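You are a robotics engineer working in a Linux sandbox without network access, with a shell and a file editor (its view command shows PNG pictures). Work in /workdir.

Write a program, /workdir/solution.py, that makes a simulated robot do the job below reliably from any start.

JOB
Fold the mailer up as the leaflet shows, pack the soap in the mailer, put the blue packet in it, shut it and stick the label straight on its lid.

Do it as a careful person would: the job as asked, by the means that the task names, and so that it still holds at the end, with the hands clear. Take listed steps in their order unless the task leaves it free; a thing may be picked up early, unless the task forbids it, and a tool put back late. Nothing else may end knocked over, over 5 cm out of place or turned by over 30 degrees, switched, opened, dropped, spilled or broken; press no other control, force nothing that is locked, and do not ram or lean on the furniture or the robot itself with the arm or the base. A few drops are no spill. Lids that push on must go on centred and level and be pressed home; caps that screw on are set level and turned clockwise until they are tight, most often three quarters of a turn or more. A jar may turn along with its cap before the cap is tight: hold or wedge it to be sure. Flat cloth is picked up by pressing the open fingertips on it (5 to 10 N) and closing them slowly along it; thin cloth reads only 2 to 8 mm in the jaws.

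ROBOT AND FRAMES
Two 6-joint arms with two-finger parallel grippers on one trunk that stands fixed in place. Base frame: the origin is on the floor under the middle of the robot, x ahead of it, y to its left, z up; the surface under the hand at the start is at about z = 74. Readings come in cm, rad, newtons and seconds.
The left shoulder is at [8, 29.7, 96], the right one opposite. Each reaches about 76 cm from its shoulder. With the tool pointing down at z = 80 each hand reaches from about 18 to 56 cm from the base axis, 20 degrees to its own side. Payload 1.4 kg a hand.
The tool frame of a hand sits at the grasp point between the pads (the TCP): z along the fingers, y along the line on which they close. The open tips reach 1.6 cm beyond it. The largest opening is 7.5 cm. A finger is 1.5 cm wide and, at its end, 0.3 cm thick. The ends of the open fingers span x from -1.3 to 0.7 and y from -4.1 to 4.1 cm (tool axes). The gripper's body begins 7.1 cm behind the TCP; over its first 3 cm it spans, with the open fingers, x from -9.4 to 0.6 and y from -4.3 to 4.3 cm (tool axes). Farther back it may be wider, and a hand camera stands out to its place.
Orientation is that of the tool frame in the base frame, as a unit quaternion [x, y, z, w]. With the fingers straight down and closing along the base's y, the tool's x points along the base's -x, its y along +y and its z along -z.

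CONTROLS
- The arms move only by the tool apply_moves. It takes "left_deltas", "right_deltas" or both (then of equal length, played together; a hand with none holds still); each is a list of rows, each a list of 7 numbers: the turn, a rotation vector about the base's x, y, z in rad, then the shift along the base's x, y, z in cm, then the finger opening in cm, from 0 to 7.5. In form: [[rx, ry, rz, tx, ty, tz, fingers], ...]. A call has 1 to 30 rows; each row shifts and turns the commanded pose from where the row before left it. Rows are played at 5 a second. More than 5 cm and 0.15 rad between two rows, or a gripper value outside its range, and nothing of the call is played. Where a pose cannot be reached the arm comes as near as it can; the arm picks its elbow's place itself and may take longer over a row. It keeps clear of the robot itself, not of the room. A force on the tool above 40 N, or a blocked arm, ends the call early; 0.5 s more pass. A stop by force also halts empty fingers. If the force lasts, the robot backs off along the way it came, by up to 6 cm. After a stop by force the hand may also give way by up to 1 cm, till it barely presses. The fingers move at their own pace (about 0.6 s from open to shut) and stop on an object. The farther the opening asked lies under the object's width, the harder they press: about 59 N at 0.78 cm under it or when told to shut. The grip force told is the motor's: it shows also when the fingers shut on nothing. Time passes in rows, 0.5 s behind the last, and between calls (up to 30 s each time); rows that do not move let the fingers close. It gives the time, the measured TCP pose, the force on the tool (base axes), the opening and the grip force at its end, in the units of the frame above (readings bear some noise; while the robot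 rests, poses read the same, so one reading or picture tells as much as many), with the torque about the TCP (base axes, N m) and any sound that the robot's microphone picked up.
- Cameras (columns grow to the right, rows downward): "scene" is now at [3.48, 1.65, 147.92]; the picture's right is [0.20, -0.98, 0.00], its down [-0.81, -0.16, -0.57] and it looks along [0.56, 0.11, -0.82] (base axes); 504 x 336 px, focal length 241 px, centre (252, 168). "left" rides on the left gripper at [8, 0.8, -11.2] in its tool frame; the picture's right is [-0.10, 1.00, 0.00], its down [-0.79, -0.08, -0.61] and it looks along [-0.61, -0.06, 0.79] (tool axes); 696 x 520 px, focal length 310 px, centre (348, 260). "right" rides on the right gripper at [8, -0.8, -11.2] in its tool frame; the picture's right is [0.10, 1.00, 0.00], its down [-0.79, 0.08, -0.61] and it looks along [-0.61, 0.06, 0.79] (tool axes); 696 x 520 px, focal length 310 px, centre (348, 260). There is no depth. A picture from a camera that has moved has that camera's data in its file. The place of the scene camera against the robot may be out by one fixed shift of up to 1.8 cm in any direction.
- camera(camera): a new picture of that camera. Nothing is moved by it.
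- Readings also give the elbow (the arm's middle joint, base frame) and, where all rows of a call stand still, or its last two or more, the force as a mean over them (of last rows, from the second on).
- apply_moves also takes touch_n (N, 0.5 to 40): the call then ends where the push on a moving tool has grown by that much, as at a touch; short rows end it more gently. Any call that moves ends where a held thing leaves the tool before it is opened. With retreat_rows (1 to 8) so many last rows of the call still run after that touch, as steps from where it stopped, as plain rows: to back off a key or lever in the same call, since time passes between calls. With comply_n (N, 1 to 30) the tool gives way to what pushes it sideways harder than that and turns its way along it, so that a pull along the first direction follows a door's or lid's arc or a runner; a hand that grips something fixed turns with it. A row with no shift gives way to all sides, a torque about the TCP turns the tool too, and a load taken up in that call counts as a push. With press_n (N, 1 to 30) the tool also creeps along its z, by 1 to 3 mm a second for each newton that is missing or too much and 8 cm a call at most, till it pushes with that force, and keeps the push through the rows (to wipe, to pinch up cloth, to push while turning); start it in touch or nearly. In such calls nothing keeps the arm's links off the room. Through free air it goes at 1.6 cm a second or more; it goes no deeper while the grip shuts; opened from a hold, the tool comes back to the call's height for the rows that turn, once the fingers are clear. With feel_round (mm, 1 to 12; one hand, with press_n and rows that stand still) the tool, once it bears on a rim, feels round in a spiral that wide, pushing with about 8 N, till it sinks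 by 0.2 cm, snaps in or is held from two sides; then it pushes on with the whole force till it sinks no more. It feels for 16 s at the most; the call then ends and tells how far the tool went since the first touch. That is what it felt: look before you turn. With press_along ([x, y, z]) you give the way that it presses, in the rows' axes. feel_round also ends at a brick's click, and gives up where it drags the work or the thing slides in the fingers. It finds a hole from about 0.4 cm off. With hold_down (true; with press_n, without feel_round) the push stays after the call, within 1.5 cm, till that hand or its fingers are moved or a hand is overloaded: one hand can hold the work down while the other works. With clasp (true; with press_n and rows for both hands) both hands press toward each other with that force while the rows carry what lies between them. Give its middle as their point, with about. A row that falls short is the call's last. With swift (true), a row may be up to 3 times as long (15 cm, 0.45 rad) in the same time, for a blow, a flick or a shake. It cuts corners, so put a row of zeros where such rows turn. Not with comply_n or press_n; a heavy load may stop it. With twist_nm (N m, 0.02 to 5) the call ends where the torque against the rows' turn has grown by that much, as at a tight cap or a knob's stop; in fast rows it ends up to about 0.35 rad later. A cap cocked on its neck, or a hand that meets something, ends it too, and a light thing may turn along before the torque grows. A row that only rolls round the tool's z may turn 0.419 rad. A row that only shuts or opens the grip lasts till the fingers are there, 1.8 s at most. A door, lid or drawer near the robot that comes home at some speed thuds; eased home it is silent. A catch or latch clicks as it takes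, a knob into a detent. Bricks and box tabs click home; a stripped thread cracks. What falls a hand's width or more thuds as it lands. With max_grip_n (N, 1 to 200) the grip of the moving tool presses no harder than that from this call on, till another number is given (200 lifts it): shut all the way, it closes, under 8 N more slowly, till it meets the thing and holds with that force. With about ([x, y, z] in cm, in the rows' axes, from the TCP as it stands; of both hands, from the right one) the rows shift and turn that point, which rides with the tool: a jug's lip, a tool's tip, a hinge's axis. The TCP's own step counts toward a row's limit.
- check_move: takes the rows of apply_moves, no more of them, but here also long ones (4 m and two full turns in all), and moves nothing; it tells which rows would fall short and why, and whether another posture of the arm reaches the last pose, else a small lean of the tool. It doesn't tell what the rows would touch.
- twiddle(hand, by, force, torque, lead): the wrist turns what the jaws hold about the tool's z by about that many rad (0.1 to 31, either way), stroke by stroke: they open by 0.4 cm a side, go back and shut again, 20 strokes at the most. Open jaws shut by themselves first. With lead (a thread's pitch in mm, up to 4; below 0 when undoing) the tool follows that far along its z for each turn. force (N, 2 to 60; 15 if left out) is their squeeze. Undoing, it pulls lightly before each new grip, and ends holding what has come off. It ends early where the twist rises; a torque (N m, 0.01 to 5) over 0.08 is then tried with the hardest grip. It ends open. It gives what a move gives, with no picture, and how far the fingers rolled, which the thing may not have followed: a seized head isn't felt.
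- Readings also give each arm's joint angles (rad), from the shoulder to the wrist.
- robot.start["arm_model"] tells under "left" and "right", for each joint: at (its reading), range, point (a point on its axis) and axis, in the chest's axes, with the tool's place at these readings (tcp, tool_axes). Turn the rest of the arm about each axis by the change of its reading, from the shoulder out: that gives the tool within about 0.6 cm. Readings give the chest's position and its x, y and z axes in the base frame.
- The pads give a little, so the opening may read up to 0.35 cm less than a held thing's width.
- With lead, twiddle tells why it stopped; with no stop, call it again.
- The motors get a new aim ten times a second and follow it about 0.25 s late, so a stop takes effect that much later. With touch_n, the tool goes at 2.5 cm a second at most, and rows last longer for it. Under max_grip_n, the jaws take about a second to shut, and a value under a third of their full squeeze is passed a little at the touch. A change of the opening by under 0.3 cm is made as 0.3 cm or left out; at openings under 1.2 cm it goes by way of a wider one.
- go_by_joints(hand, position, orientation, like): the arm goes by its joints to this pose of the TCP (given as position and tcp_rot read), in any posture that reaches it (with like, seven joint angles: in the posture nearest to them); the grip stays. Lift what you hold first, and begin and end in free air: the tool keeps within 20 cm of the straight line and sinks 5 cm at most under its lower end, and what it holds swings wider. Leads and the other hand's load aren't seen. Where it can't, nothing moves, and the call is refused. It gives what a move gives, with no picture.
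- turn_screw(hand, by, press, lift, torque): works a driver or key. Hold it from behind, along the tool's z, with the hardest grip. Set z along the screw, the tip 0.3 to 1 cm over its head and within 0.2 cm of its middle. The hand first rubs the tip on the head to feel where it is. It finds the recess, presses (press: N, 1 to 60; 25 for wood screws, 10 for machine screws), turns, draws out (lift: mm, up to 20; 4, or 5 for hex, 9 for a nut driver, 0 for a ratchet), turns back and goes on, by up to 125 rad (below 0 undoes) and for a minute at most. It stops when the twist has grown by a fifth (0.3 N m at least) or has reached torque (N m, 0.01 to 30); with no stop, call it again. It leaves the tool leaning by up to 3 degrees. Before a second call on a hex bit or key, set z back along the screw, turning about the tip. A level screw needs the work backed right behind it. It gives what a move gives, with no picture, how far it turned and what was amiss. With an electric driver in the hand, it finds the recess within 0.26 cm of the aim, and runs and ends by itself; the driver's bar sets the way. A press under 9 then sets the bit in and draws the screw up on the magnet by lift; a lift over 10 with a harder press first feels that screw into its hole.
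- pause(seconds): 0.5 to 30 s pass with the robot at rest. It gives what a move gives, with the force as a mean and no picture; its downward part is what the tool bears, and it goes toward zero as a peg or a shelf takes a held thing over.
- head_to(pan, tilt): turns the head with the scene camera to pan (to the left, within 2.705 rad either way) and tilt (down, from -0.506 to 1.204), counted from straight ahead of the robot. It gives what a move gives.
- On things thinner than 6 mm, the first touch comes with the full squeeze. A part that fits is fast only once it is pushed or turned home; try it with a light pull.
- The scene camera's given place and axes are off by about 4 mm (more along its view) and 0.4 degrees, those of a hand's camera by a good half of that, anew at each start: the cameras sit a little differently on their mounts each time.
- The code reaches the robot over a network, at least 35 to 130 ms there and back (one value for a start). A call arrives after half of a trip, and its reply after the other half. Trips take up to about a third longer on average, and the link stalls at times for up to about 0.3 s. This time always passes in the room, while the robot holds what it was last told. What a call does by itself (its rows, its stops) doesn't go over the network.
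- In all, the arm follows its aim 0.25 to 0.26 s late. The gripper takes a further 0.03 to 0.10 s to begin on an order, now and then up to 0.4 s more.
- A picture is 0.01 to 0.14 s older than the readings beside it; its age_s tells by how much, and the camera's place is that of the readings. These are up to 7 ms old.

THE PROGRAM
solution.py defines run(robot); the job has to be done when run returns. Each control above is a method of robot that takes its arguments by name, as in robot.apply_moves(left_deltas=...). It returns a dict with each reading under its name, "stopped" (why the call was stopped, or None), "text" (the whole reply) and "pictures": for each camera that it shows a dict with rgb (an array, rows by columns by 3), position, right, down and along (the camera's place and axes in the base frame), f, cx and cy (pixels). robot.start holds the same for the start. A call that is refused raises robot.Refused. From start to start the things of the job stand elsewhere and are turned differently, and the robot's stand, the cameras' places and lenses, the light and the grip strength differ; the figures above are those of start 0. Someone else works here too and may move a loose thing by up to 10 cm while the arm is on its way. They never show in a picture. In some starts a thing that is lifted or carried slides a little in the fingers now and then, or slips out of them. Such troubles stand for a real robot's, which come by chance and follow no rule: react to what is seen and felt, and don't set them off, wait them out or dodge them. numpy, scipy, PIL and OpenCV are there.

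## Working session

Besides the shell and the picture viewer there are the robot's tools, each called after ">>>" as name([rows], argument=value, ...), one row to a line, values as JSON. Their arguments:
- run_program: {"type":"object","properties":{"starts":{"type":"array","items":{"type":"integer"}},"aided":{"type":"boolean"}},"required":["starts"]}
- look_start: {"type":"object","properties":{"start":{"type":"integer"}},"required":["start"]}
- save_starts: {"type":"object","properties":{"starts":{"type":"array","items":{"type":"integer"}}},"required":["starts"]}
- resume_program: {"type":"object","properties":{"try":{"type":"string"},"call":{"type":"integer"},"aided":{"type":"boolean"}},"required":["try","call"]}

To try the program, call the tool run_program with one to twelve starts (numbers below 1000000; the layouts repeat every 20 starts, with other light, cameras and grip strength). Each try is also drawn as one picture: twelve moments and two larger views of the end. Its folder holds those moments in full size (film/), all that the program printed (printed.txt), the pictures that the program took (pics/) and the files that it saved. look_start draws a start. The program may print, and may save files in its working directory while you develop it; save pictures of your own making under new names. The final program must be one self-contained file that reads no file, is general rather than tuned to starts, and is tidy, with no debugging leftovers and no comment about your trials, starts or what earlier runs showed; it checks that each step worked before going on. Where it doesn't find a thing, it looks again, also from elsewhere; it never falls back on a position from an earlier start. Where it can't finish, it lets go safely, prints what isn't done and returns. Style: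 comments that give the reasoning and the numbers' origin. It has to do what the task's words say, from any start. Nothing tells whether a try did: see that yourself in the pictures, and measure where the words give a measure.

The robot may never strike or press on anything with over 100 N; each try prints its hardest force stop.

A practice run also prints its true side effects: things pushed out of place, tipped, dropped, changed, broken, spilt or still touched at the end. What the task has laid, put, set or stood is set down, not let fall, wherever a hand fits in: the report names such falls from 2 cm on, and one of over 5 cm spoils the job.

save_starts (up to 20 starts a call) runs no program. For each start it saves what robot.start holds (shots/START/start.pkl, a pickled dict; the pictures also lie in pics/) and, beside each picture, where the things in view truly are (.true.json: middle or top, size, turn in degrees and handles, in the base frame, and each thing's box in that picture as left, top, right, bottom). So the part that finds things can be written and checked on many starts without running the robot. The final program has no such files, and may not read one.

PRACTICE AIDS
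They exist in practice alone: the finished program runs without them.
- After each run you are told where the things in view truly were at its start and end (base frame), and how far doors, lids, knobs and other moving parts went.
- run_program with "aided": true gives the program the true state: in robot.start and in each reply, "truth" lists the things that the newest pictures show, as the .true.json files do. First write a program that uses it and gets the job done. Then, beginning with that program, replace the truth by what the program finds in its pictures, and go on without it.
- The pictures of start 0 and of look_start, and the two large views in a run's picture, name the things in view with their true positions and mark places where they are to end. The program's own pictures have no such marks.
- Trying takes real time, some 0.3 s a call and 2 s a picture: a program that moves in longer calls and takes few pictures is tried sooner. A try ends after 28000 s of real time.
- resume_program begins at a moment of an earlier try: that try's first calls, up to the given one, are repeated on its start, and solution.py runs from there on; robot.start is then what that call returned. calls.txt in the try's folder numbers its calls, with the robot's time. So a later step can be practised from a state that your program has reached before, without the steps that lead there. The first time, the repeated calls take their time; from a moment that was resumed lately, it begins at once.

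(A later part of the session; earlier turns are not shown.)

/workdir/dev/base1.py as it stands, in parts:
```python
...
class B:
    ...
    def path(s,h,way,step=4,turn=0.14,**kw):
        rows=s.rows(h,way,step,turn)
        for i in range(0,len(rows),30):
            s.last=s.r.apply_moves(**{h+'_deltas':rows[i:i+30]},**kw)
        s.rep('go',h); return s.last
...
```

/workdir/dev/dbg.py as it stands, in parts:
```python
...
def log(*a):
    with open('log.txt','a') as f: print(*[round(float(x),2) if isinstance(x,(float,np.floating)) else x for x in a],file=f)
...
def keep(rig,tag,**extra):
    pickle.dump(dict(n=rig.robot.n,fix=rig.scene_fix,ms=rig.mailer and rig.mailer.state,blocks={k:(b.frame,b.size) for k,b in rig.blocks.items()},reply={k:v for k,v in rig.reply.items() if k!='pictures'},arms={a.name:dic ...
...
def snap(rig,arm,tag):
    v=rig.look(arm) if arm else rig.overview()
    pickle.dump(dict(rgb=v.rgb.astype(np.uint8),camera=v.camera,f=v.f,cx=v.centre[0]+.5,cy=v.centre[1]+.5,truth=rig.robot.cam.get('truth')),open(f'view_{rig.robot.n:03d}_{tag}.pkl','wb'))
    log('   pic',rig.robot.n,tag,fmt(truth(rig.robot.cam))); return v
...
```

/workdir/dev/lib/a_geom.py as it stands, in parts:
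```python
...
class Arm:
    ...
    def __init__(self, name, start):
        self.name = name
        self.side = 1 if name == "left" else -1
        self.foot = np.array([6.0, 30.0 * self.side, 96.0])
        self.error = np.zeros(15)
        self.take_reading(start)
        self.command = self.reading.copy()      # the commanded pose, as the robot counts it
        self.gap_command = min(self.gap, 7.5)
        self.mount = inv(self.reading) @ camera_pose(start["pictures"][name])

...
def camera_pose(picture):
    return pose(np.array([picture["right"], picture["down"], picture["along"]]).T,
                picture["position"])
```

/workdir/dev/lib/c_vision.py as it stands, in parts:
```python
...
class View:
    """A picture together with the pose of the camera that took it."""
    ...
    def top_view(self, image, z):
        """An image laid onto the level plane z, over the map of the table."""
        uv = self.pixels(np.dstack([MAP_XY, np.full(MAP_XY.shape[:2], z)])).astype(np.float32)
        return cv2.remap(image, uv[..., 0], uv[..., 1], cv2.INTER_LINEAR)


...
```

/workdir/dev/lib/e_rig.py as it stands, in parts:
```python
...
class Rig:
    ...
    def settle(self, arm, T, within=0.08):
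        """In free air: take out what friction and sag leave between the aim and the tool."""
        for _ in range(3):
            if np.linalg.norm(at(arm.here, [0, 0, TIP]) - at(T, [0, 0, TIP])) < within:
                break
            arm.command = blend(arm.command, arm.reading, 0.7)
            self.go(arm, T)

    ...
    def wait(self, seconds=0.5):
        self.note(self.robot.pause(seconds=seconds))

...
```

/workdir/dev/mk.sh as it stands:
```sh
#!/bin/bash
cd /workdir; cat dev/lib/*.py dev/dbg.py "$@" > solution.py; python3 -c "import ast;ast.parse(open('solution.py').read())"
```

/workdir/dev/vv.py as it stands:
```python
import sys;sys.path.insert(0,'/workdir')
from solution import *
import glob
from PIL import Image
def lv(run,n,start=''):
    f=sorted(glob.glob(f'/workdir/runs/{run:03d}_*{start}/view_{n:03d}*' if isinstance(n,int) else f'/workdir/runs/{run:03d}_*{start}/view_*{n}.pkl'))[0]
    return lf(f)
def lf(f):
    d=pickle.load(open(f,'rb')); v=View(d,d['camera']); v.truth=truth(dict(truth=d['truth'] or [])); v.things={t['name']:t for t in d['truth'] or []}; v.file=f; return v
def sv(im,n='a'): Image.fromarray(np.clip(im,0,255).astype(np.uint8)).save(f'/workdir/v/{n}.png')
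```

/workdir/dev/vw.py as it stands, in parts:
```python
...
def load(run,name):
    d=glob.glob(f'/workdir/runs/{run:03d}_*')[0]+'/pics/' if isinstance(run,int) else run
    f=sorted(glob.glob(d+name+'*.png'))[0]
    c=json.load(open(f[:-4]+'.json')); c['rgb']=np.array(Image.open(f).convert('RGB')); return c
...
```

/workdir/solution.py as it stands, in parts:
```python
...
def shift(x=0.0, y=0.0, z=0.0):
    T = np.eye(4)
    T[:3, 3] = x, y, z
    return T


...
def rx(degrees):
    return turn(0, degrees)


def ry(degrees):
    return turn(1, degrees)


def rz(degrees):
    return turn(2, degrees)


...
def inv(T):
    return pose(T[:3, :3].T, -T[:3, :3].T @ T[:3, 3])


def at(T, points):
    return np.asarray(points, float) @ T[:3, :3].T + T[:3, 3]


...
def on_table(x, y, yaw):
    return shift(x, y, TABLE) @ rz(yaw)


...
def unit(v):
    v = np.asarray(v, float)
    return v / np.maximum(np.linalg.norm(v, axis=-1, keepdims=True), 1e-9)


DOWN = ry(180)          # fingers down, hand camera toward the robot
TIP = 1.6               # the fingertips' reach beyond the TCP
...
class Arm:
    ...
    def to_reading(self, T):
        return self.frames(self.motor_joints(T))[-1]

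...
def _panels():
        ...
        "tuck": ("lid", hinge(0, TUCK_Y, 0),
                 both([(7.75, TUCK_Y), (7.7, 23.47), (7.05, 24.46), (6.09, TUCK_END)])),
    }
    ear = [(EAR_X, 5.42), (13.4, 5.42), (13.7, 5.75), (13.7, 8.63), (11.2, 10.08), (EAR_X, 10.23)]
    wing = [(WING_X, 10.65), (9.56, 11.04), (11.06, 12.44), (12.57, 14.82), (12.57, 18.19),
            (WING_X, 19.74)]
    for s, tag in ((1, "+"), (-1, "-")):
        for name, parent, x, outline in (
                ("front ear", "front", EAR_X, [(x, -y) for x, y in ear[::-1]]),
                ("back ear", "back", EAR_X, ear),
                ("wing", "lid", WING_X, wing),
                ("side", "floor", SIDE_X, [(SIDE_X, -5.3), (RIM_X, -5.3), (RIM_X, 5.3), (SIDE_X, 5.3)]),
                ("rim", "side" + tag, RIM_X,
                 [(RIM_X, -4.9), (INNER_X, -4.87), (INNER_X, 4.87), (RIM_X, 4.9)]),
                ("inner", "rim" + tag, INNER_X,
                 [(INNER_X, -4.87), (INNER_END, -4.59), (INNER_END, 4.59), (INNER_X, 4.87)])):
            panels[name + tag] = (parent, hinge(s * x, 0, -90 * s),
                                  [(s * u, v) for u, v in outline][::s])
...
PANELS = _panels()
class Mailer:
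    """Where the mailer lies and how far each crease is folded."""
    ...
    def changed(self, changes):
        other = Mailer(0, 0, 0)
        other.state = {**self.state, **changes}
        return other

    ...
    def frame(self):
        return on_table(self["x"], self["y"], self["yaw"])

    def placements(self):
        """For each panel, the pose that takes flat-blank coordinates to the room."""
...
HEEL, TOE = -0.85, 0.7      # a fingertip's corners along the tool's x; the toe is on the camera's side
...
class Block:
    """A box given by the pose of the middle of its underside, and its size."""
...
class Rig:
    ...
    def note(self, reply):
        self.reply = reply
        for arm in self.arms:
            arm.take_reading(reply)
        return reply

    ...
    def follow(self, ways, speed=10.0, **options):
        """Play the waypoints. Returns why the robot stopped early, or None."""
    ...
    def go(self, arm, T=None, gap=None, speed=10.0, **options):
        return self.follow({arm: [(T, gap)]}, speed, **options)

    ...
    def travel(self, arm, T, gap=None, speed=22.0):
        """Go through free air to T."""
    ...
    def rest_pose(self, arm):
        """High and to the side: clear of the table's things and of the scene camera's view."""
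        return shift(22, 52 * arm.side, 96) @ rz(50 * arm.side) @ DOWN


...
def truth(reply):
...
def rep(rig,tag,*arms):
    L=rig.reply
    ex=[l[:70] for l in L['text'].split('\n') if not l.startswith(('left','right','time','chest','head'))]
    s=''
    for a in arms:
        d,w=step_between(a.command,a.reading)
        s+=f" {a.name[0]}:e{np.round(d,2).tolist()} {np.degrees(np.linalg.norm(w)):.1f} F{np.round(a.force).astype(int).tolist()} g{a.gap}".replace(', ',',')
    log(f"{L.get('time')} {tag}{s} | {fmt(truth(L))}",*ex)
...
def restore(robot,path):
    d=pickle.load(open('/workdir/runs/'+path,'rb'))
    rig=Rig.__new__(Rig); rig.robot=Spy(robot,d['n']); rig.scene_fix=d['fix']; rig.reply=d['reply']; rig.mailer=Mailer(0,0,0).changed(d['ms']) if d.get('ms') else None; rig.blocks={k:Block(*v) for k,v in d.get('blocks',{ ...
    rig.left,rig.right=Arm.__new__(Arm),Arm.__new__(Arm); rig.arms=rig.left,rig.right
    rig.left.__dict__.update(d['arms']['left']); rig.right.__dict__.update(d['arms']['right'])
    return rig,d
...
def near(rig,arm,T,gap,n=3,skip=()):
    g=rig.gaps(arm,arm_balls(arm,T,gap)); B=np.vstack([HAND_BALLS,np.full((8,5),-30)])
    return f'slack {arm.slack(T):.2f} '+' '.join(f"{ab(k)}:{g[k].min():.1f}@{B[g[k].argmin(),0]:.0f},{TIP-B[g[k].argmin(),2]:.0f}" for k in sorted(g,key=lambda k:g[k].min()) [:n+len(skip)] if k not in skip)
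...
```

View /workdir/v/scenes0.png

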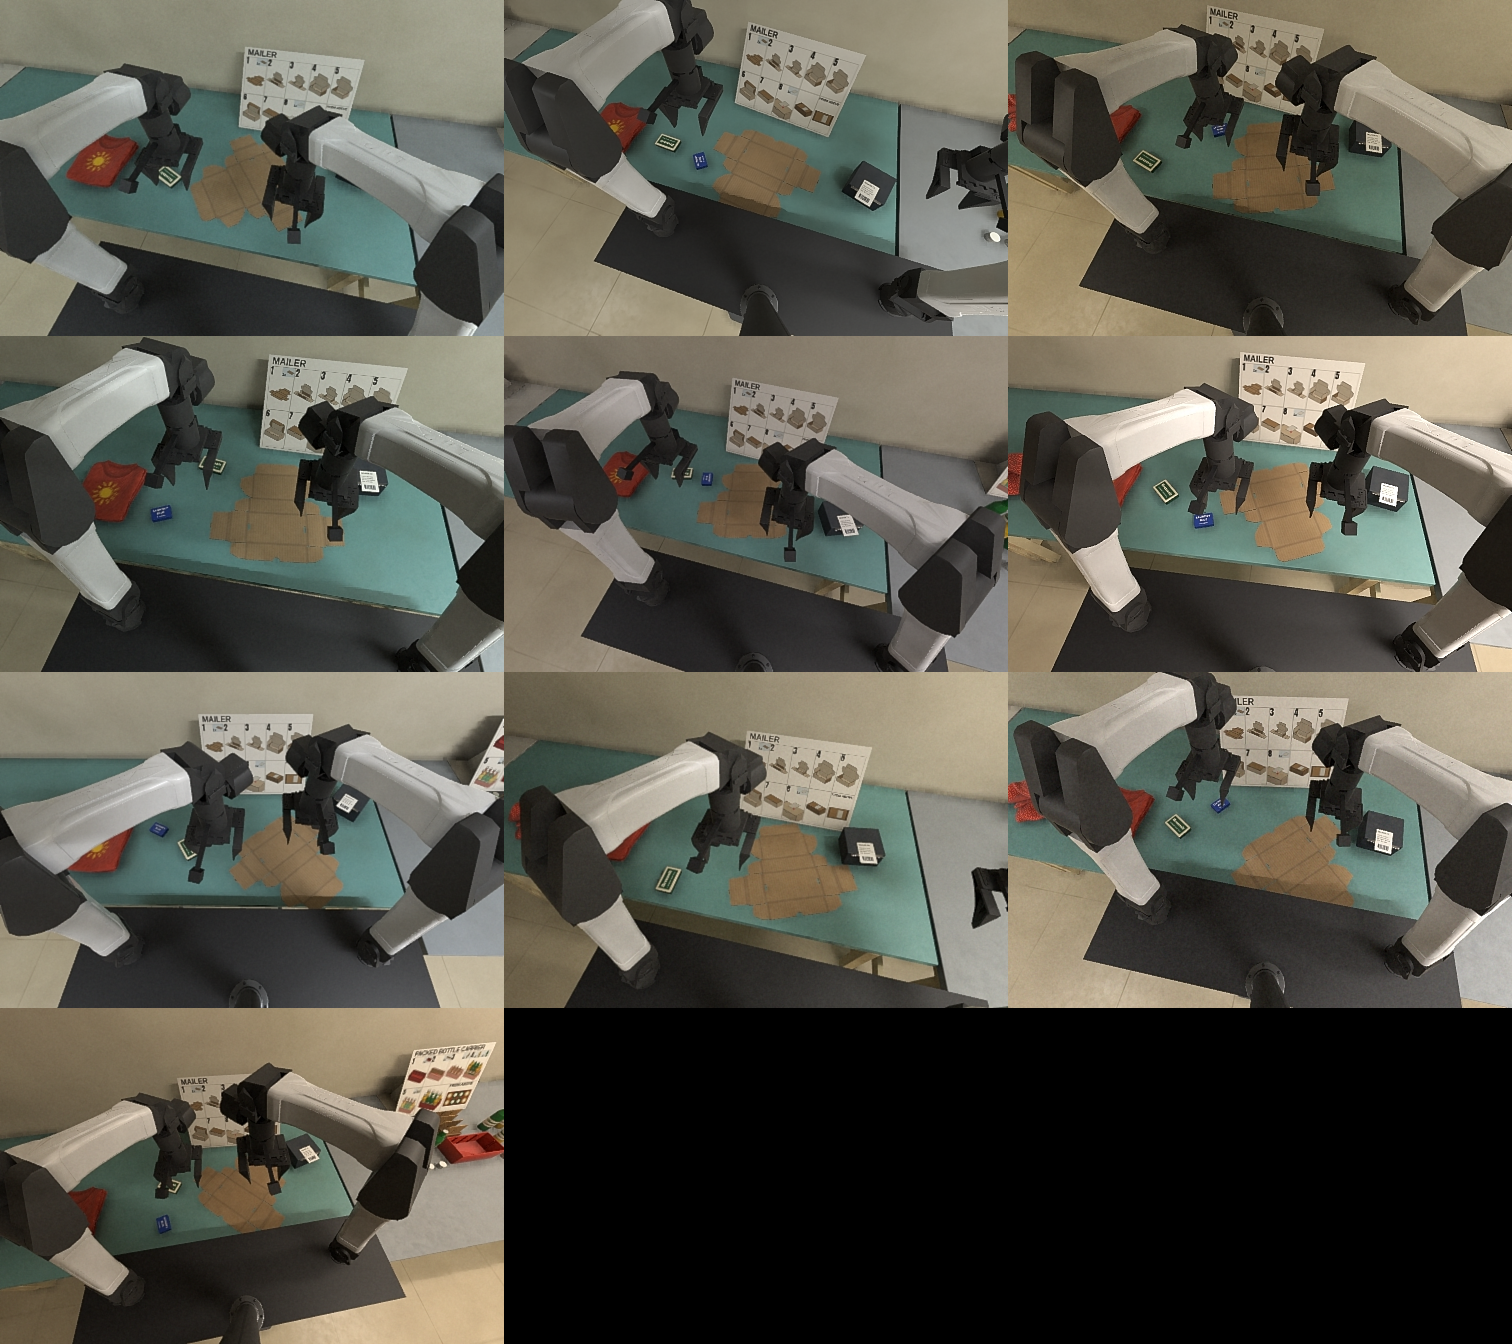

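```bash
cd /workdir; cat > dev/x.py <<'EOF'
def hand(x,y,z,yaw=0,lean=0,pitch=0,gap=0,tip=0.0,finger=0):
    """finger=1: outer finger's inner face at the point, -1 inner finger"""
    return shift(x,y,z)@rz(yaw)@ry(lean)@rx(pitch)@rz(90)@DOWN@shift(-tip,finger*gap/2,-TIP),gap
MX=np.diag([-1.,1,1,1]); MY=np.diag([1.,-1,1,1])
def place(m,arm,way):
    return [(None if T is None else m.frame@(T if arm.side<0 else MX@T@MY),g) for T,g in way]
def tipof(m,arm,tip=0,finger=0):
    T=inv(m.frame)@arm.here
    if arm.side>0: T=MX@T@MY
    return at(T,[tip,-finger*arm.gap/2,TIP])
def tm(rig):
    t=truth(rig.reply)
    if 'x' in t: t.update(x=t['x']+0.45,y=t['y']-0.22)
    rig.mailer=(rig.mailer or Mailer(0,0,0)).changed(t); return rig.mailer
def press(rig,arm,n,rows=6):
    rig.note(rig.robot.apply_moves(**{arm.name+'_deltas':[[0]*6+[arm.gap_command]]*rows},press_n=n,press_along=[0,0,-1],hold_down=True)); rep(rig,'press',arm); tm(rig)
def to(rig,arm,h):
    rig.travel(arm,*place(rig.mailer,arm,[h])[0]); tm(rig)
def do(rig,m,arm,way,speed=4,tag='',**o):
    r=rig.follow({arm:place(m,arm,way)},speed,**o); rep(rig,tag,arm); tm(rig); return r
def hold(rig,arm,h,n=25,up=3):
    to(rig,arm,(shift(z=up)@h[0],h[1])); rig.go(arm,shift(z=0.3)@place(rig.mailer,arm,[h])[0][0]); press(rig,arm,n)
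def unhold(rig,arm,z=3):
    rig.go(arm,shift(z=z)@arm.aim); arm.command=arm.reading.copy(); rep(rig,'unhold'); tm(rig)
def under(rig,arm,panel,finger):
    m=tm(rig); T=inv(m.placements()[panel])@arm.here
    if arm.side>0: T=MX@T@MY
    return at(T,[[HEEL,-finger*arm.gap/2,TIP],[TOE,-finger*arm.gap/2,TIP]]).ravel()
def drag(rig,goal,h):
    for _ in range(4):
        m=tm(rig); e=np.array(goal)-[m['x'],m['y'],m['yaw']]
        if np.hypot(*e[:2])<1.5 and abs(e[2])<5: break
        e=e*[1.1,1.1,1.4]+np.r_[1.3*unit(e[:2]),0]
        P=lambda a,t: shift(z=0.3)@place(Mailer(*(e*t+[m['x'],m['y'],m['yaw']])),a,[h])[0][0]
        for a in rig.arms: rig.travel(a,shift(z=3)@P(a,0),0)
        rig.follow({a:[(P(a,0),0)] for a in rig.arms})
        rig.follow({a:[(None,None)]*5+[(P(a,t),0) for t in np.linspace(0,1,7)[1:]]+[(None,None)] for a in rig.arms},4,press_n=5,press_along=[0,0,-1])
        rig.follow({a:[(shift(z=3)@a.here,0)] for a in rig.arms}); rep(rig,'dragged')
        for a in rig.arms: a.command=a.reading.copy()
def blocks3(rig):
    rig.blocks=dict(feeder=Block(on_table(59.3,-26,-86),(12,11.8,7.5)),leaflet=Block(on_table(70,-3,0),(8,32,21)))
def arc(x,y0,r,w,s=1): return x,y0+s*r*np.cos(np.radians(w)),0.15+r*np.sin(np.radians(w))
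EOF
cat > dev/off.py <<'EOF'
import sys;sys.path.insert(0,'/workdir')
from solution import *
class FR: start=None; Refused=Exception
rig,d=restore(FR,'021_start3/keep_drag.pkl'); L,R=rig.arms
for a in rig.arms: a.error=np.zeros(15)
def put(arm,h):
    T,g=place(rig.mailer,arm,[h])[0] if h else (rig.rest_pose(arm),0); arm.reading=arm.to_reading(T); arm.command=arm.reading.copy(); arm.gap=arm.gap_command=g
def chk(tag,arm,h,n=4,skip=(),**st):
    old=rig.mailer; rig.mailer=old.changed(ch(**st)); print(tag,near(rig,arm,*place(old,arm,[h])[0],n,skip)); rig.mailer=old
def ch(**st):
    o={}
    for k,v in st.items():
        k=k.replace('fe','front ear').replace('be','back ear').replace('P','+').replace('M','-')
        for kk in ([k] if k in PANELS or k in('x','y','yaw') else [k+'+',k+'-']): o[kk]=v
    return o
def setm(x,y,yaw,**st): rig.mailer=Mailer(x,y,yaw).changed(ch(**st))
setm(30,4,-80); put(L,None); put(R,None)
EOF
dev/mk.sh dev/x.py; cd dev; python3 - <<'EOF'
from off import *
setm(38.4,4.4,-89.4,back=64); put(L,hand(6,1,0.3,90,-3,18,0,TOE))
chk('run25 clamp',R,hand(6.66,-10.77,0.3,86,-8,0,4,HEEL,-1),6)
put(L,None)
for st in((29.4,3.9,-73),(31,8,-80)):
  setm(*st)
  h=hand(3,3.5,.3,90,0,12,7,TOE); chk('hold floor',R,h,back=30); put(R,h)
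  for w in(0,10,20,30): chk(f'lift {w}',L,hand(*arc(7.72-1.8,5.15,17.7,w),4,8,0,4,HEEL,1),back=w)
  h=hand(5,-7.5,.3,90,-5,12,0,TOE); chk('hold front',R,h,5); put(R,h)
  for w in(8,20,40,60): chk(f'lever {w}',L,hand(*arc(6,-5.15,27.5,w),0,50,20,0,TOE),2)
  h=hand(3,3,.3,90,8,30,0,TOE); put(R,None); chk('hold floor',L,h); put(L,h)
  for w in(30,60,90,120,145): chk(f'front {w}',R,hand(*arc(7.5,-5.15,4.4,w,-1),90,np.interp(w,[30,90],[-10,0]),25,4,TOE,-1),5,front=w)
  put(L,None);put(R,None)
EOF
```

```text
run25 clamp slack 1.00 arm:-0.8@-8,10 table:0.3@-1,0 front:0.4@-1,0 fe+:0.8@1,0 side+:1.5@0,0 floor:1.6@-1,0
hold floor slack 0.90 back:-0.3@0,1 floor:0.1@1,0 table:0.4@1,0 lid:1.6@0,3
lift 0 slack 0.66 tuck:-0.1@-1,0 table:0.2@-1,0 lid:0.8@1,0 wing-:1.7@0,1
lift 10 slack 0.59 tuck:-0.1@-1,0 lid:1.0@1,0 wing-:1.7@0,1 arm:3.0@9,14
lift 20 slack 0.53 tuck:-0.1@-1,0 lid:1.1@1,0 wing-:1.8@0,1 arm:4.3@9,14
lift 30 slack 0.49 tuck:-0.1@-1,0 lid:1.3@1,0 wing-:1.9@0,1 arm:3.1@9,14
hold front slack 0.85 front:0.1@1,0 table:0.4@1,0 trunk:0.4@-8,10 floor:2.1@1,0 fe+:3.9@0,1
lever 8 slack 0.91 tuck:3.5@1,0 table:3.8@1,0
lever 20 slack 0.88 tuck:9.1@1,0 lid:9.1@1,0
lever 40 slack 0.80 trunk:13.5@9,14 arm:13.8@9,14
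lever 60 slack 0.72 arm:11.7@9,14 trunk:14.1@9,14
hold floor slack 0.78 floor:0.1@1,0 table:0.4@1,0 back:1.7@0,1 be-:5.1@0,3
front 30 slack 0.58 front:-0.2@1,0 fe+:1.1@0,1 trunk:1.3@-8,10 table:2.4@1,0 floor:2.9@1,0
front 60 slack 0.74 front:-0.2@0,1 fe+:0.9@0,2 arm:1.9@-7,7 table:4.0@1,0 trunk:4.1@-8,10
front 90 slack 0.93 front:-0.1@-1,0 arm:0.0@-7,7 fe+:0.8@0,2 floor:4.3@1,0 table:4.6@1,0
front 120 slack 0.97 arm:-0.4@-7,7 front:-0.0@1,0 fe+:1.1@0,1 floor:3.7@1,0 table:4.0@1,0
front 145 slack 0.96 arm:-0.5@-8,10 front:-0.0@1,0 fe+:1.3@0,1 floor:2.5@1,0 table:2.8@1,0
hold floor slack 0.81 back:-0.3@0,1 floor:0.1@1,0 table:0.4@1,0 lid:1.6@0,3
lift 0 slack 0.50 tuck:-0.1@-1,0 table:0.2@-1,0 lid:0.8@1,0 wing-:1.7@0,1
lift 10 slack 0.43 tuck:-0.1@-1,0 lid:1.0@1,0 wing-:1.7@0,1 arm:3.0@9,14
lift 20 slack 0.38 tuck:-0.1@-1,0 lid:1.1@1,0 wing-:1.8@0,1 arm:4.4@9,14
lift 30 slack 0.35 tuck:-0.1@-1,0 lid:1.3@1,0 wing-:1.9@0,1 arm:3.2@9,14
hold front slack 1.08 front:0.1@1,0 table:0.4@1,0 trunk:1.8@-8,10 floor:2.1@1,0 fe+:3.9@0,1
lever 8 slack 0.80 tuck:3.5@1,0 table:3.8@1,0
lever 20 slack 0.80 tuck:9.1@1,0 lid:9.1@1,0
lever 40 slack 0.82 arm:13.8@9,14 trunk:16.4@9,14
lever 60 slack 0.84 arm:11.9@9,14 trunk:15.5@9,14
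hold floor slack 0.85 floor:0.1@1,0 table:0.4@1,0 back:1.7@0,1 be-:5.1@0,3
front 30 slack 0.74 front:-0.2@1,0 fe+:1.1@0,1 trunk:2.1@-8,10 table:2.4@1,0 floor:2.9@1,0
front 60 slack 0.88 front:-0.2@0,1 fe+:0.9@0,2 arm:1.9@-7,7 table:4.0@1,0 floor:4.1@1,0
front 90 slack 1.06 front:-0.2@-1,0 arm:0.0@-7,7 fe+:0.8@0,2 floor:4.3@1,0 table:4.6@1,0
front 120 slack 1.11 arm:-0.4@-7,7 front:-0.0@1,0 fe+:1.1@0,1 floor:3.7@1,0 table:4.0@1,0
front 145 slack 1.12 arm:-0.5@-8,10 front:-0.0@1,0 fe+:1.3@0,1 floor:2.5@1,0 table:2.8@1,0
```

```bash
cd /workdir; cat >> dev/x.py <<'EOF'
def flift(rig,arm,E,panel,hinge,angles,comp=1.8,clear=0.03,gap=4,lean=8,pitch=0,tw=4,tip=HEEL):
    """E: flat-blank frame on the edge, x outward"""
    m=tm(rig); z0=0; Hg=PANELS[hinge][1]
    def H(d,z,w=0):
        T,g=hand(d,0,z+z0,tw,lean,pitch,gap,tip,1); p=at(E,[0,0,0.1])
        return shift(*(at(Hg@rx(w)@inv(Hg),p)-p))@E@T,g
    to(rig,arm,H(0.7,3)); rig.follow({arm:place(m,arm,[H(0.7,0.6)])}); rig.settle(arm,place(m,arm,[H(0.7,0.6)])[0][0])
    rig.follow({arm:place(m,arm,[H(0.7,-0.7)])},0.7,touch_n=4)
    z0=tipof(m,arm,tip,1)[2]
    do(rig,m,arm,[H(0.7,clear),H(0.05,clear),H(-comp,clear+0.05*comp)],1.5,f'z0 {z0:.2f} push'); log('    ',under(rig,arm,panel,1))
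    for w in angles:
        do(rig,m,arm,[H(-comp,clear+0.05*comp,w)],4,f'w{w}'); u=under(rig,arm,panel,1); log('    ',u)
        if min(u[2],u[5])>0.6: break
    do(rig,m,arm,[H(-comp,0,w*0.5),H(1.5,0,w*0.45)],5,'rel')
EOF
cat > dev/e.py <<'EOF'
def run(robot):
    rig,d=restore(robot,'021_start3/keep_drag.pkl'); L,R=rig.arms; m=tm(rig); blocks3(rig)
    for a in rig.arms: log(tipof(m,a)); unhold(rig,a)
    hold(rig,R,hand(3,0.5,.3,90,0,12,7,TOE),30)
    for _ in range(3):
        flift(rig,L,shift(7.72,22.9),'tuck','back',(2,5,10,20,30,38))
        if tm(rig)['back']>6: break
    unhold(rig,R); hold(rig,R,hand(0,-7.8,.3,90,-2,12,0,TOE),30); m=tm(rig)
    A=lambda w,x=5.8: hand(*arc(x,-5.15,27.3,w),0,50,20,0,TOE)
    to(rig,L,A(6,10)); do(rig,m,L,[A(2,9.5),A(2)],6,'in')
    for w in (15,30,45,60,70):
        do(rig,m,L,[A(w-8),A(w)],7,f'w{w}'); log('    ',under(rig,L,'tuck',0))
    do(rig,m,L,[A(w) for w in (60,50,40,33)],7,'down'); snap(rig,None,'a')
    unhold(rig,R,6)
    do(rig,m,L,[A(w) for w in (25,15,5,2)]+[A(2,10),A(8,10)],7,'down'); snap(rig,R,'a'); snap(rig,L,'a'); rig.wait(); tm(rig); keep(rig,'lever')
EOF
dev/mk.sh dev/x.py dev/e.py
```

```text
(no output)
```

>>> resume_program(try="021_start3", call=76, aided=true)

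```text
start 3: the program ran to its end; ended at 251 s after 62 calls; force stops 0; side effects: none; picture: runs/026_start3/film.png
truly, at the start (base frame, cm): mailer middle [37.1, 0.1, 74.1], turned -84.0 degrees; soap middle [57.1, 25.3, 74.9], turned -99.0 degrees; mailer inside top [37.5, 0.1, 74.3], turned -84.0 degrees; blue packet middle [35.8, 36.7, 74.8], turned -66.0 degrees; label middle [54.3, -26.1, 81.5], turned -86.0 degrees; mailer right front ear middle [30.6, -11.9, 74.1], turned to -0.0 degrees (shut 90.0, open 0.0); mailer right outer wall middle [38.3, -11.8, 74.1], turned to -0.0 degrees (shut 90.0, open 0.0); mailer front wall middle [29.3, -0.7, 74.1], turned to 0.0 degrees (shut 90.0, open 0.0); mailer right wall top middle [38.7, -14.8, 74.1], turned to -0.0 degrees (shut 90.0, open 0.0); mailer right inner wall middle [39.0, -17.7, 74.1], turned to 0.0 degrees (shut 90.0, open 0.0); mailer right back ear middle [45.9, -10.2, 74.1], turned to 0.0 degrees (shut 90.0, open 0.0); mailer left inner wall middle [35.2, 17.9, 74.1], turned to -0.0 degrees (shut 90.0, open 0.0); mailer back wall middle [44.8, 0.9, 74.1], turned to -0.0 degrees (shut 90.0, open 0.0); mailer left wall top middle [35.5, 15.0, 74.1], turned to -0.0 degrees (shut 90.0, open 0.0); mailer left outer wall middle [35.8, 12.0, 74.1], turned to -0.0 degrees (shut 90.0, open 0.0); mailer left front ear middle [28.3, 10.4, 74.1], turned to -0.0 degrees (shut 90.0, open 0.0)
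truly, at the end (base frame, cm): mailer middle [29.0, 2.7, 74.2], turned -79.0 degrees; soap middle [57.1, 25.3, 74.9], turned -99.0 degrees; mailer inside top [29.4, 2.7, 74.4], turned -79.0 degrees; blue packet middle [35.8, 36.7, 74.8], turned -66.0 degrees; label middle [54.3, -26.1, 81.5], turned -86.0 degrees; mailer front wall middle [21.4, 1.2, 74.3], turned to 0.1 degrees (shut 90.0, open 0.0); mailer left lid wing middle [42.2, 15.6, 75.1], turned to 0.0 degrees (shut 90.0, open 0.0); mailer left front ear middle [19.3, 12.2, 74.3], turned to 0.5 degrees (shut 90.0, open 0.0); mailer right front ear middle [23.7, -9.8, 74.3], turned to -0.0 degrees (shut 90.0, open 0.0); mailer tuck flap middle [51.2, 7.1, 75.7], turned to 0.7 degrees (shut 90.0, open 0.0); mailer left back ear middle [34.3, 15.2, 74.4], turned to 0.0 degrees (shut 90.0, open 0.0); mailer left outer wall middle [26.7, 14.4, 74.3], turned to 1.0 degrees (shut 90.0, open 0.0); mailer lid middle [44.1, 5.7, 75.1], turned to -1.4 degrees (shut 90.0, open 0.0); mailer right outer wall middle [31.3, -9.1, 74.2], turned to 0.1 degrees (shut 90.0, open 0.0); mailer back wall middle [36.7, 4.2, 74.4], turned to 6.6 degrees (shut 90.0, open 0.0); mailer left wall top middle [26.1, 17.4, 74.3], turned to 0.3 degrees (shut 90.0, open 0.0)
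truly, parts that move: mailer right front ear turns from 90 (shut) to 0 (open) degrees: -0 at the start, -0 to -0 on the way, -0 at the end; mailer right outer wall turns from 90 (shut) to 0 (open) degrees: -0 at the start, -0 to 0.1 on the way, 0.1 at the end; mailer front wall turns from 90 (shut) to 0 (open) degrees: 0 at the start, 0 to 0.1 on the way, 0.1 at the end; mailer right wall top turns from 90 (shut) to 0 (open) degrees: -0 at the start, -0.1 to -0 on the way, -0.1 at the end; mailer right inner wall turns from 90 (shut) to 0 (open) degrees: 0 at the start, -0.2 to 0 on the way, -0.2 at the end; mailer right back ear turns from 90 (shut) to 0 (open) degrees: 0 at the start, -0.1 to 0 on the way, -0.1 at the end; mailer left inner wall turns from 90 (shut) to 0 (open) degrees: -0 at the start, -0 to -0 on the way, -0 at the end; mailer back wall turns from 90 (shut) to 0 (open) degrees: -0 at the start, -0 to 29.9 on the way, 6.6 at the end
```

```bash
cd /workdir; dev/lg
```

```text
runs/026_start3
[14.32 -1.27  3.82]
150.6 unhold | x=29.3 y=3.9 yaw=-72.7
[ 51.01 -23.62  20.74]
151.7 unhold | x=29.3 y=3.9 yaw=-72.7
159.8 press r:e[-0.16,-0.02,-0.42] 0.7 F[0,-1,30] g7.01 | x=29.4 y=3.9 yaw=-72.8
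174.5 z0 0.03 push l:e[-0.45,1.45,-0.21] 3.5 F[-1,5,0] g4.06 | x=29.3 y=3.9 yaw=-72.7
     [ 7.55 22.92  0.05  7.67 21.37  0.06]
175.4 w2 l:e[-0.39,1.38,-0.49] 3.6 F[0,5,-1] g4.06 | x=29.4 y=3.9 yaw=-72.8 back=1
     [ 7.53 22.91  0.09  7.64 21.37  0.13]
176.4 w5 l:e[-0.34,1.39,-0.37] 3.4 F[2,4,-1] g4.05 | x=29.4 y=3.9 yaw=-72.8 back=3 lid=2
     [ 7.52 22.97  0.17  7.64 21.43  0.29]
177.5 w10 l:e[-0.33,1.43,-0.45] 3.4 F[1,3,-1] g4.05 | x=29.4 y=3.9 yaw=-72.8 back=6 lid=4
     [ 7.55 22.97  0.1   7.67 21.45  0.37]
178.9 w20 l:e[-0.23,1.39,-0.56] 3.5 F[0,3,-1] g4.05 | x=29.4 y=3.9 yaw=-72.9 back=12 lid=9 tuck=1
     [ 7.52 22.97  0.13  7.64 21.54  0.7 ]
180.4 w30 l:e[-0.18,1.35,-0.42] 3.7 F[3,2,-1] g4.05 | x=29.4 y=3.9 yaw=-73.0 back=20 lid=12 tuck=1
     [ 7.53 23.01  0.16  7.65 21.72  1.01]
181.9 w38 l:e[-0.12,1.35,-0.43] 3.7 F[2,4,0] g4.05 | x=29.4 y=3.9 yaw=-73.2 back=28 lid=12 tuck=1
     [ 7.55 23.01  0.09  7.66 21.84  1.11]
184.7 rel l:e[0.11,0.04,-0.11] 0.8 F[1,1,0] g4.02 | x=29.4 y=3.9 yaw=-73.1 back=6 lid=-1 tuck=1
194.3 z0 0.01 push l:e[-0.52,1.3,-0.16] 3.2 F[-1,6,1] g4.04 | x=29.4 y=3.9 yaw=-73.3 back=3 lid=-3 tuck=1
     [ 7.47 22.76 -0.1   7.59 21.22 -0.09]
195.2 w2 l:e[-0.47,1.28,-0.46] 3.3 F[0,4,0] g4.05 | x=29.4 y=3.9 yaw=-73.3 back=3 lid=-3 tuck=1
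     [ 7.47 22.8   0.01  7.59 21.26  0.03]
196.2 w5 l:e[-0.46,1.29,-0.37] 3.6 F[-3,5,0] g4.06 | x=29.4 y=3.9 yaw=-73.3 back=6 lid=-2 tuck=1
     [ 7.5  22.79 -0.08  7.62 21.25  0.06]
197.3 w10 l:e[-0.44,1.28,-0.36] 3.5 F[2,4,1] g4.06 | x=29.4 y=3.9 yaw=-73.3 back=10 tuck=1
     [ 7.46 22.79  0.02  7.59 21.27  0.3 ]
198.7 w20 l:e[-0.39,1.32,-0.4] 3.7 F[0,3,0] g4.05 | x=29.4 y=3.9 yaw=-73.3 back=16 lid=4 tuck=1
     [ 7.5  22.8   0.18  7.62 21.36  0.73]
200.2 w30 l:e[-0.28,0.57,-0.23] 1.9 F[1,-1,0] g4.02 | x=29.4 y=3.9 yaw=-73.3 back=6 lid=-1 tuck=1
     [ 6.69 21.1   7.54  6.81 19.57  7.68]
202.6 rel l:e[-0.04,-0.02,-0.17] 0.3 F[1,0,0] g4.02 | x=29.4 y=3.9 yaw=-73.3 back=6 lid=-1 tuck=1
210.2 z0 0.02 push l:e[-0.65,1.22,-0.12] 3.8 F[-3,5,1] g4.04 | x=29.5 y=3.9 yaw=-73.7 back=3 lid=-3 tuck=1
     [ 7.52 22.59 -0.05  7.64 21.04 -0.03]
211.1 w2 l:e[-0.58,1.2,-0.39] 3.8 F[-1,4,0] g4.04 | x=29.5 y=3.9 yaw=-73.7 back=4 lid=-3 tuck=1
     [ 7.5  22.61  0.03  7.62 21.07  0.08]
212.2 w5 l:e[-0.55,1.2,-0.42] 3.8 F[0,5,-1] g4.06 | x=29.5 y=3.9 yaw=-73.8 back=6 lid=-2 tuck=1
     [ 7.51 22.63  0.03  7.63 21.09  0.17]
213.2 w10 l:e[-0.54,1.19,-0.47] 3.9 F[0,4,0] g4.06 | x=29.5 y=3.9 yaw=-73.7 back=9 tuck=1
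     [ 7.49 22.62  0.04  7.62 21.1   0.31]
214.7 w20 l:e[-0.54,1.21,-0.32] 4.0 F[2,3,-1] g4.05 | x=29.5 y=3.9 yaw=-73.8 back=17 lid=4 tuck=1
     [ 7.54 22.63  0.05  7.66 21.2   0.64]
216.1 w30 l:e[-0.52,1.2,-0.31] 4.0 F[2,3,-2] g4.05 | x=29.5 y=3.9 yaw=-73.8 back=24 lid=8 tuck=1
     [ 7.52 22.65  0.08  7.65 21.36  0.93]
217.6 w38 l:e[-0.37,1.23,-0.47] 4.0 F[0,4,-3] g4.05 | x=29.5 y=3.9 yaw=-73.9 back=30 lid=10 tuck=1
     [ 7.54 22.71  0.12  7.66 21.55  1.14]
220.4 rel l:e[-0.18,-0.1,-0.19] 0.6 F[-2,0,0] g4.02 | x=29.5 y=3.9 yaw=-74.0 back=9 tuck=1
221.5 unhold | x=29.5 y=3.9 yaw=-74.0 back=9 tilt=4 tuck=1
225.5 press r:e[-0.12,0.17,1.14] 0.8 F[0,-3,8] g0.0 | x=29.5 y=3.9 yaw=-73.9 back=9 tuck=1
231.2 in l:e[-0.15,-0.22,-0.02] 0.6 F[0,0,1] g0.0 | x=29.4 y=3.4 yaw=-75.8 back=9 tuck=1
232.8 w15 l:e[-0.17,-0.18,-0.14] 0.4 F[1,0,0] g0.0 | x=29.3 y=3.1 yaw=-77.0 back=10 tilt=8 tuck=1 z=1.4
     [ 8.   23.55  4.06  7.53 22.07  4.  ]
234.7 w30 l:e[0.0,-0.22,-0.02] 0.5 F[0,0,-1] g0.0 | x=29.0 y=2.7 yaw=-78.9 back=7 lid=-1 side-=1 tilt=1 tuck=1
     [ 8.78 21.37 12.58  8.26 19.92 12.38]
236.5 w45 l:e[-0.13,-0.31,0.0] 0.6 F[2,1,0] g0.0 | x=29.0 y=2.7 yaw=-78.9 back=7 side-=1 tilt=1
     [ 8.34 17.49 18.69  7.82 16.05 18.49]
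238.4 w60 l:e[-0.04,-0.28,-0.05] 0.6 F[1,0,0] g0.0 | x=29.0 y=2.7 yaw=-78.8 back=7 side-=1 tilt=1
     [ 7.87 12.42 23.52  7.35 10.97 23.32]
239.8 w70 l:e[-0.08,-0.18,-0.05] 0.7 F[2,0,0] g0.0 | x=29.0 y=2.7 yaw=-78.8 back=7 side-=1 tilt=1
     [ 7.6   8.33 25.96  7.08  6.88 25.76]
243.5 down l:e[-0.19,-0.13,-0.14] 0.4 F[-2,-1,0] g0.0 | x=29.0 y=2.7 yaw=-78.9 back=7 lid=-1 side-=1 tilt=1 tuck=1
   pic 133 a x=29.0 y=2.7 yaw=-78.9 back=7 lid=-1 side-=1 tilt=1 tuck=1
245.1 unhold | x=29.0 y=2.7 yaw=-78.9 back=7 lid=-1 side-=1 tilt=1 tuck=1
249.8 down l:e[-0.01,-0.16,-0.1] 0.2 F[2,0,-2] g0.0 | x=29.0 y=2.7 yaw=-78.9 back=7 lid=-1 side-=1 tilt=1 tuck=1
   pic 136 a x=29.0 y=2.7 yaw=-78.9 back=7 lid=-1 side-=1 tilt=1 tuck=1
   pic 137 a x=29.0 y=2.7 yaw=-78.9 back=7 lid=-1 side-=1 tilt=1 tuck=1
KEEP lever call 138
```

```bash
cd /workdir
cd dev; python3 - <<'EOF'
from vv import *
ims=[]
for s in range(20):
    st=pickle.load(open(f'/workdir/shots/{s}/start.pkl','rb')); p=st['pictures']['scene']; v=View(p,camera_pose(p))
    im=v.top_view(v.rgb,74)[30:330,45:250].copy()
    im=np.ascontiguousarray(im.transpose(1,0,2)[::-1,::-1])
    for x in(20,40,60,80): r=int(204-((x+10)/.4-45)); im[r,::3]=(255,255,0)
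    for y in(-40,-20,0,20,40): c=int(299-((y+70)/.4-30)); im[::3,c]=(255,255,0) if y else (255,0,0)
    cv2.putText(im:=im.astype(np.uint8),str(s),(2,14),0,.5,(255,255,255),2); ims.append(im)
sv(np.vstack([np.hstack(ims[k:k+5]) for k in range(0,20,5)]))
EOF
```

```text
(no output)
```

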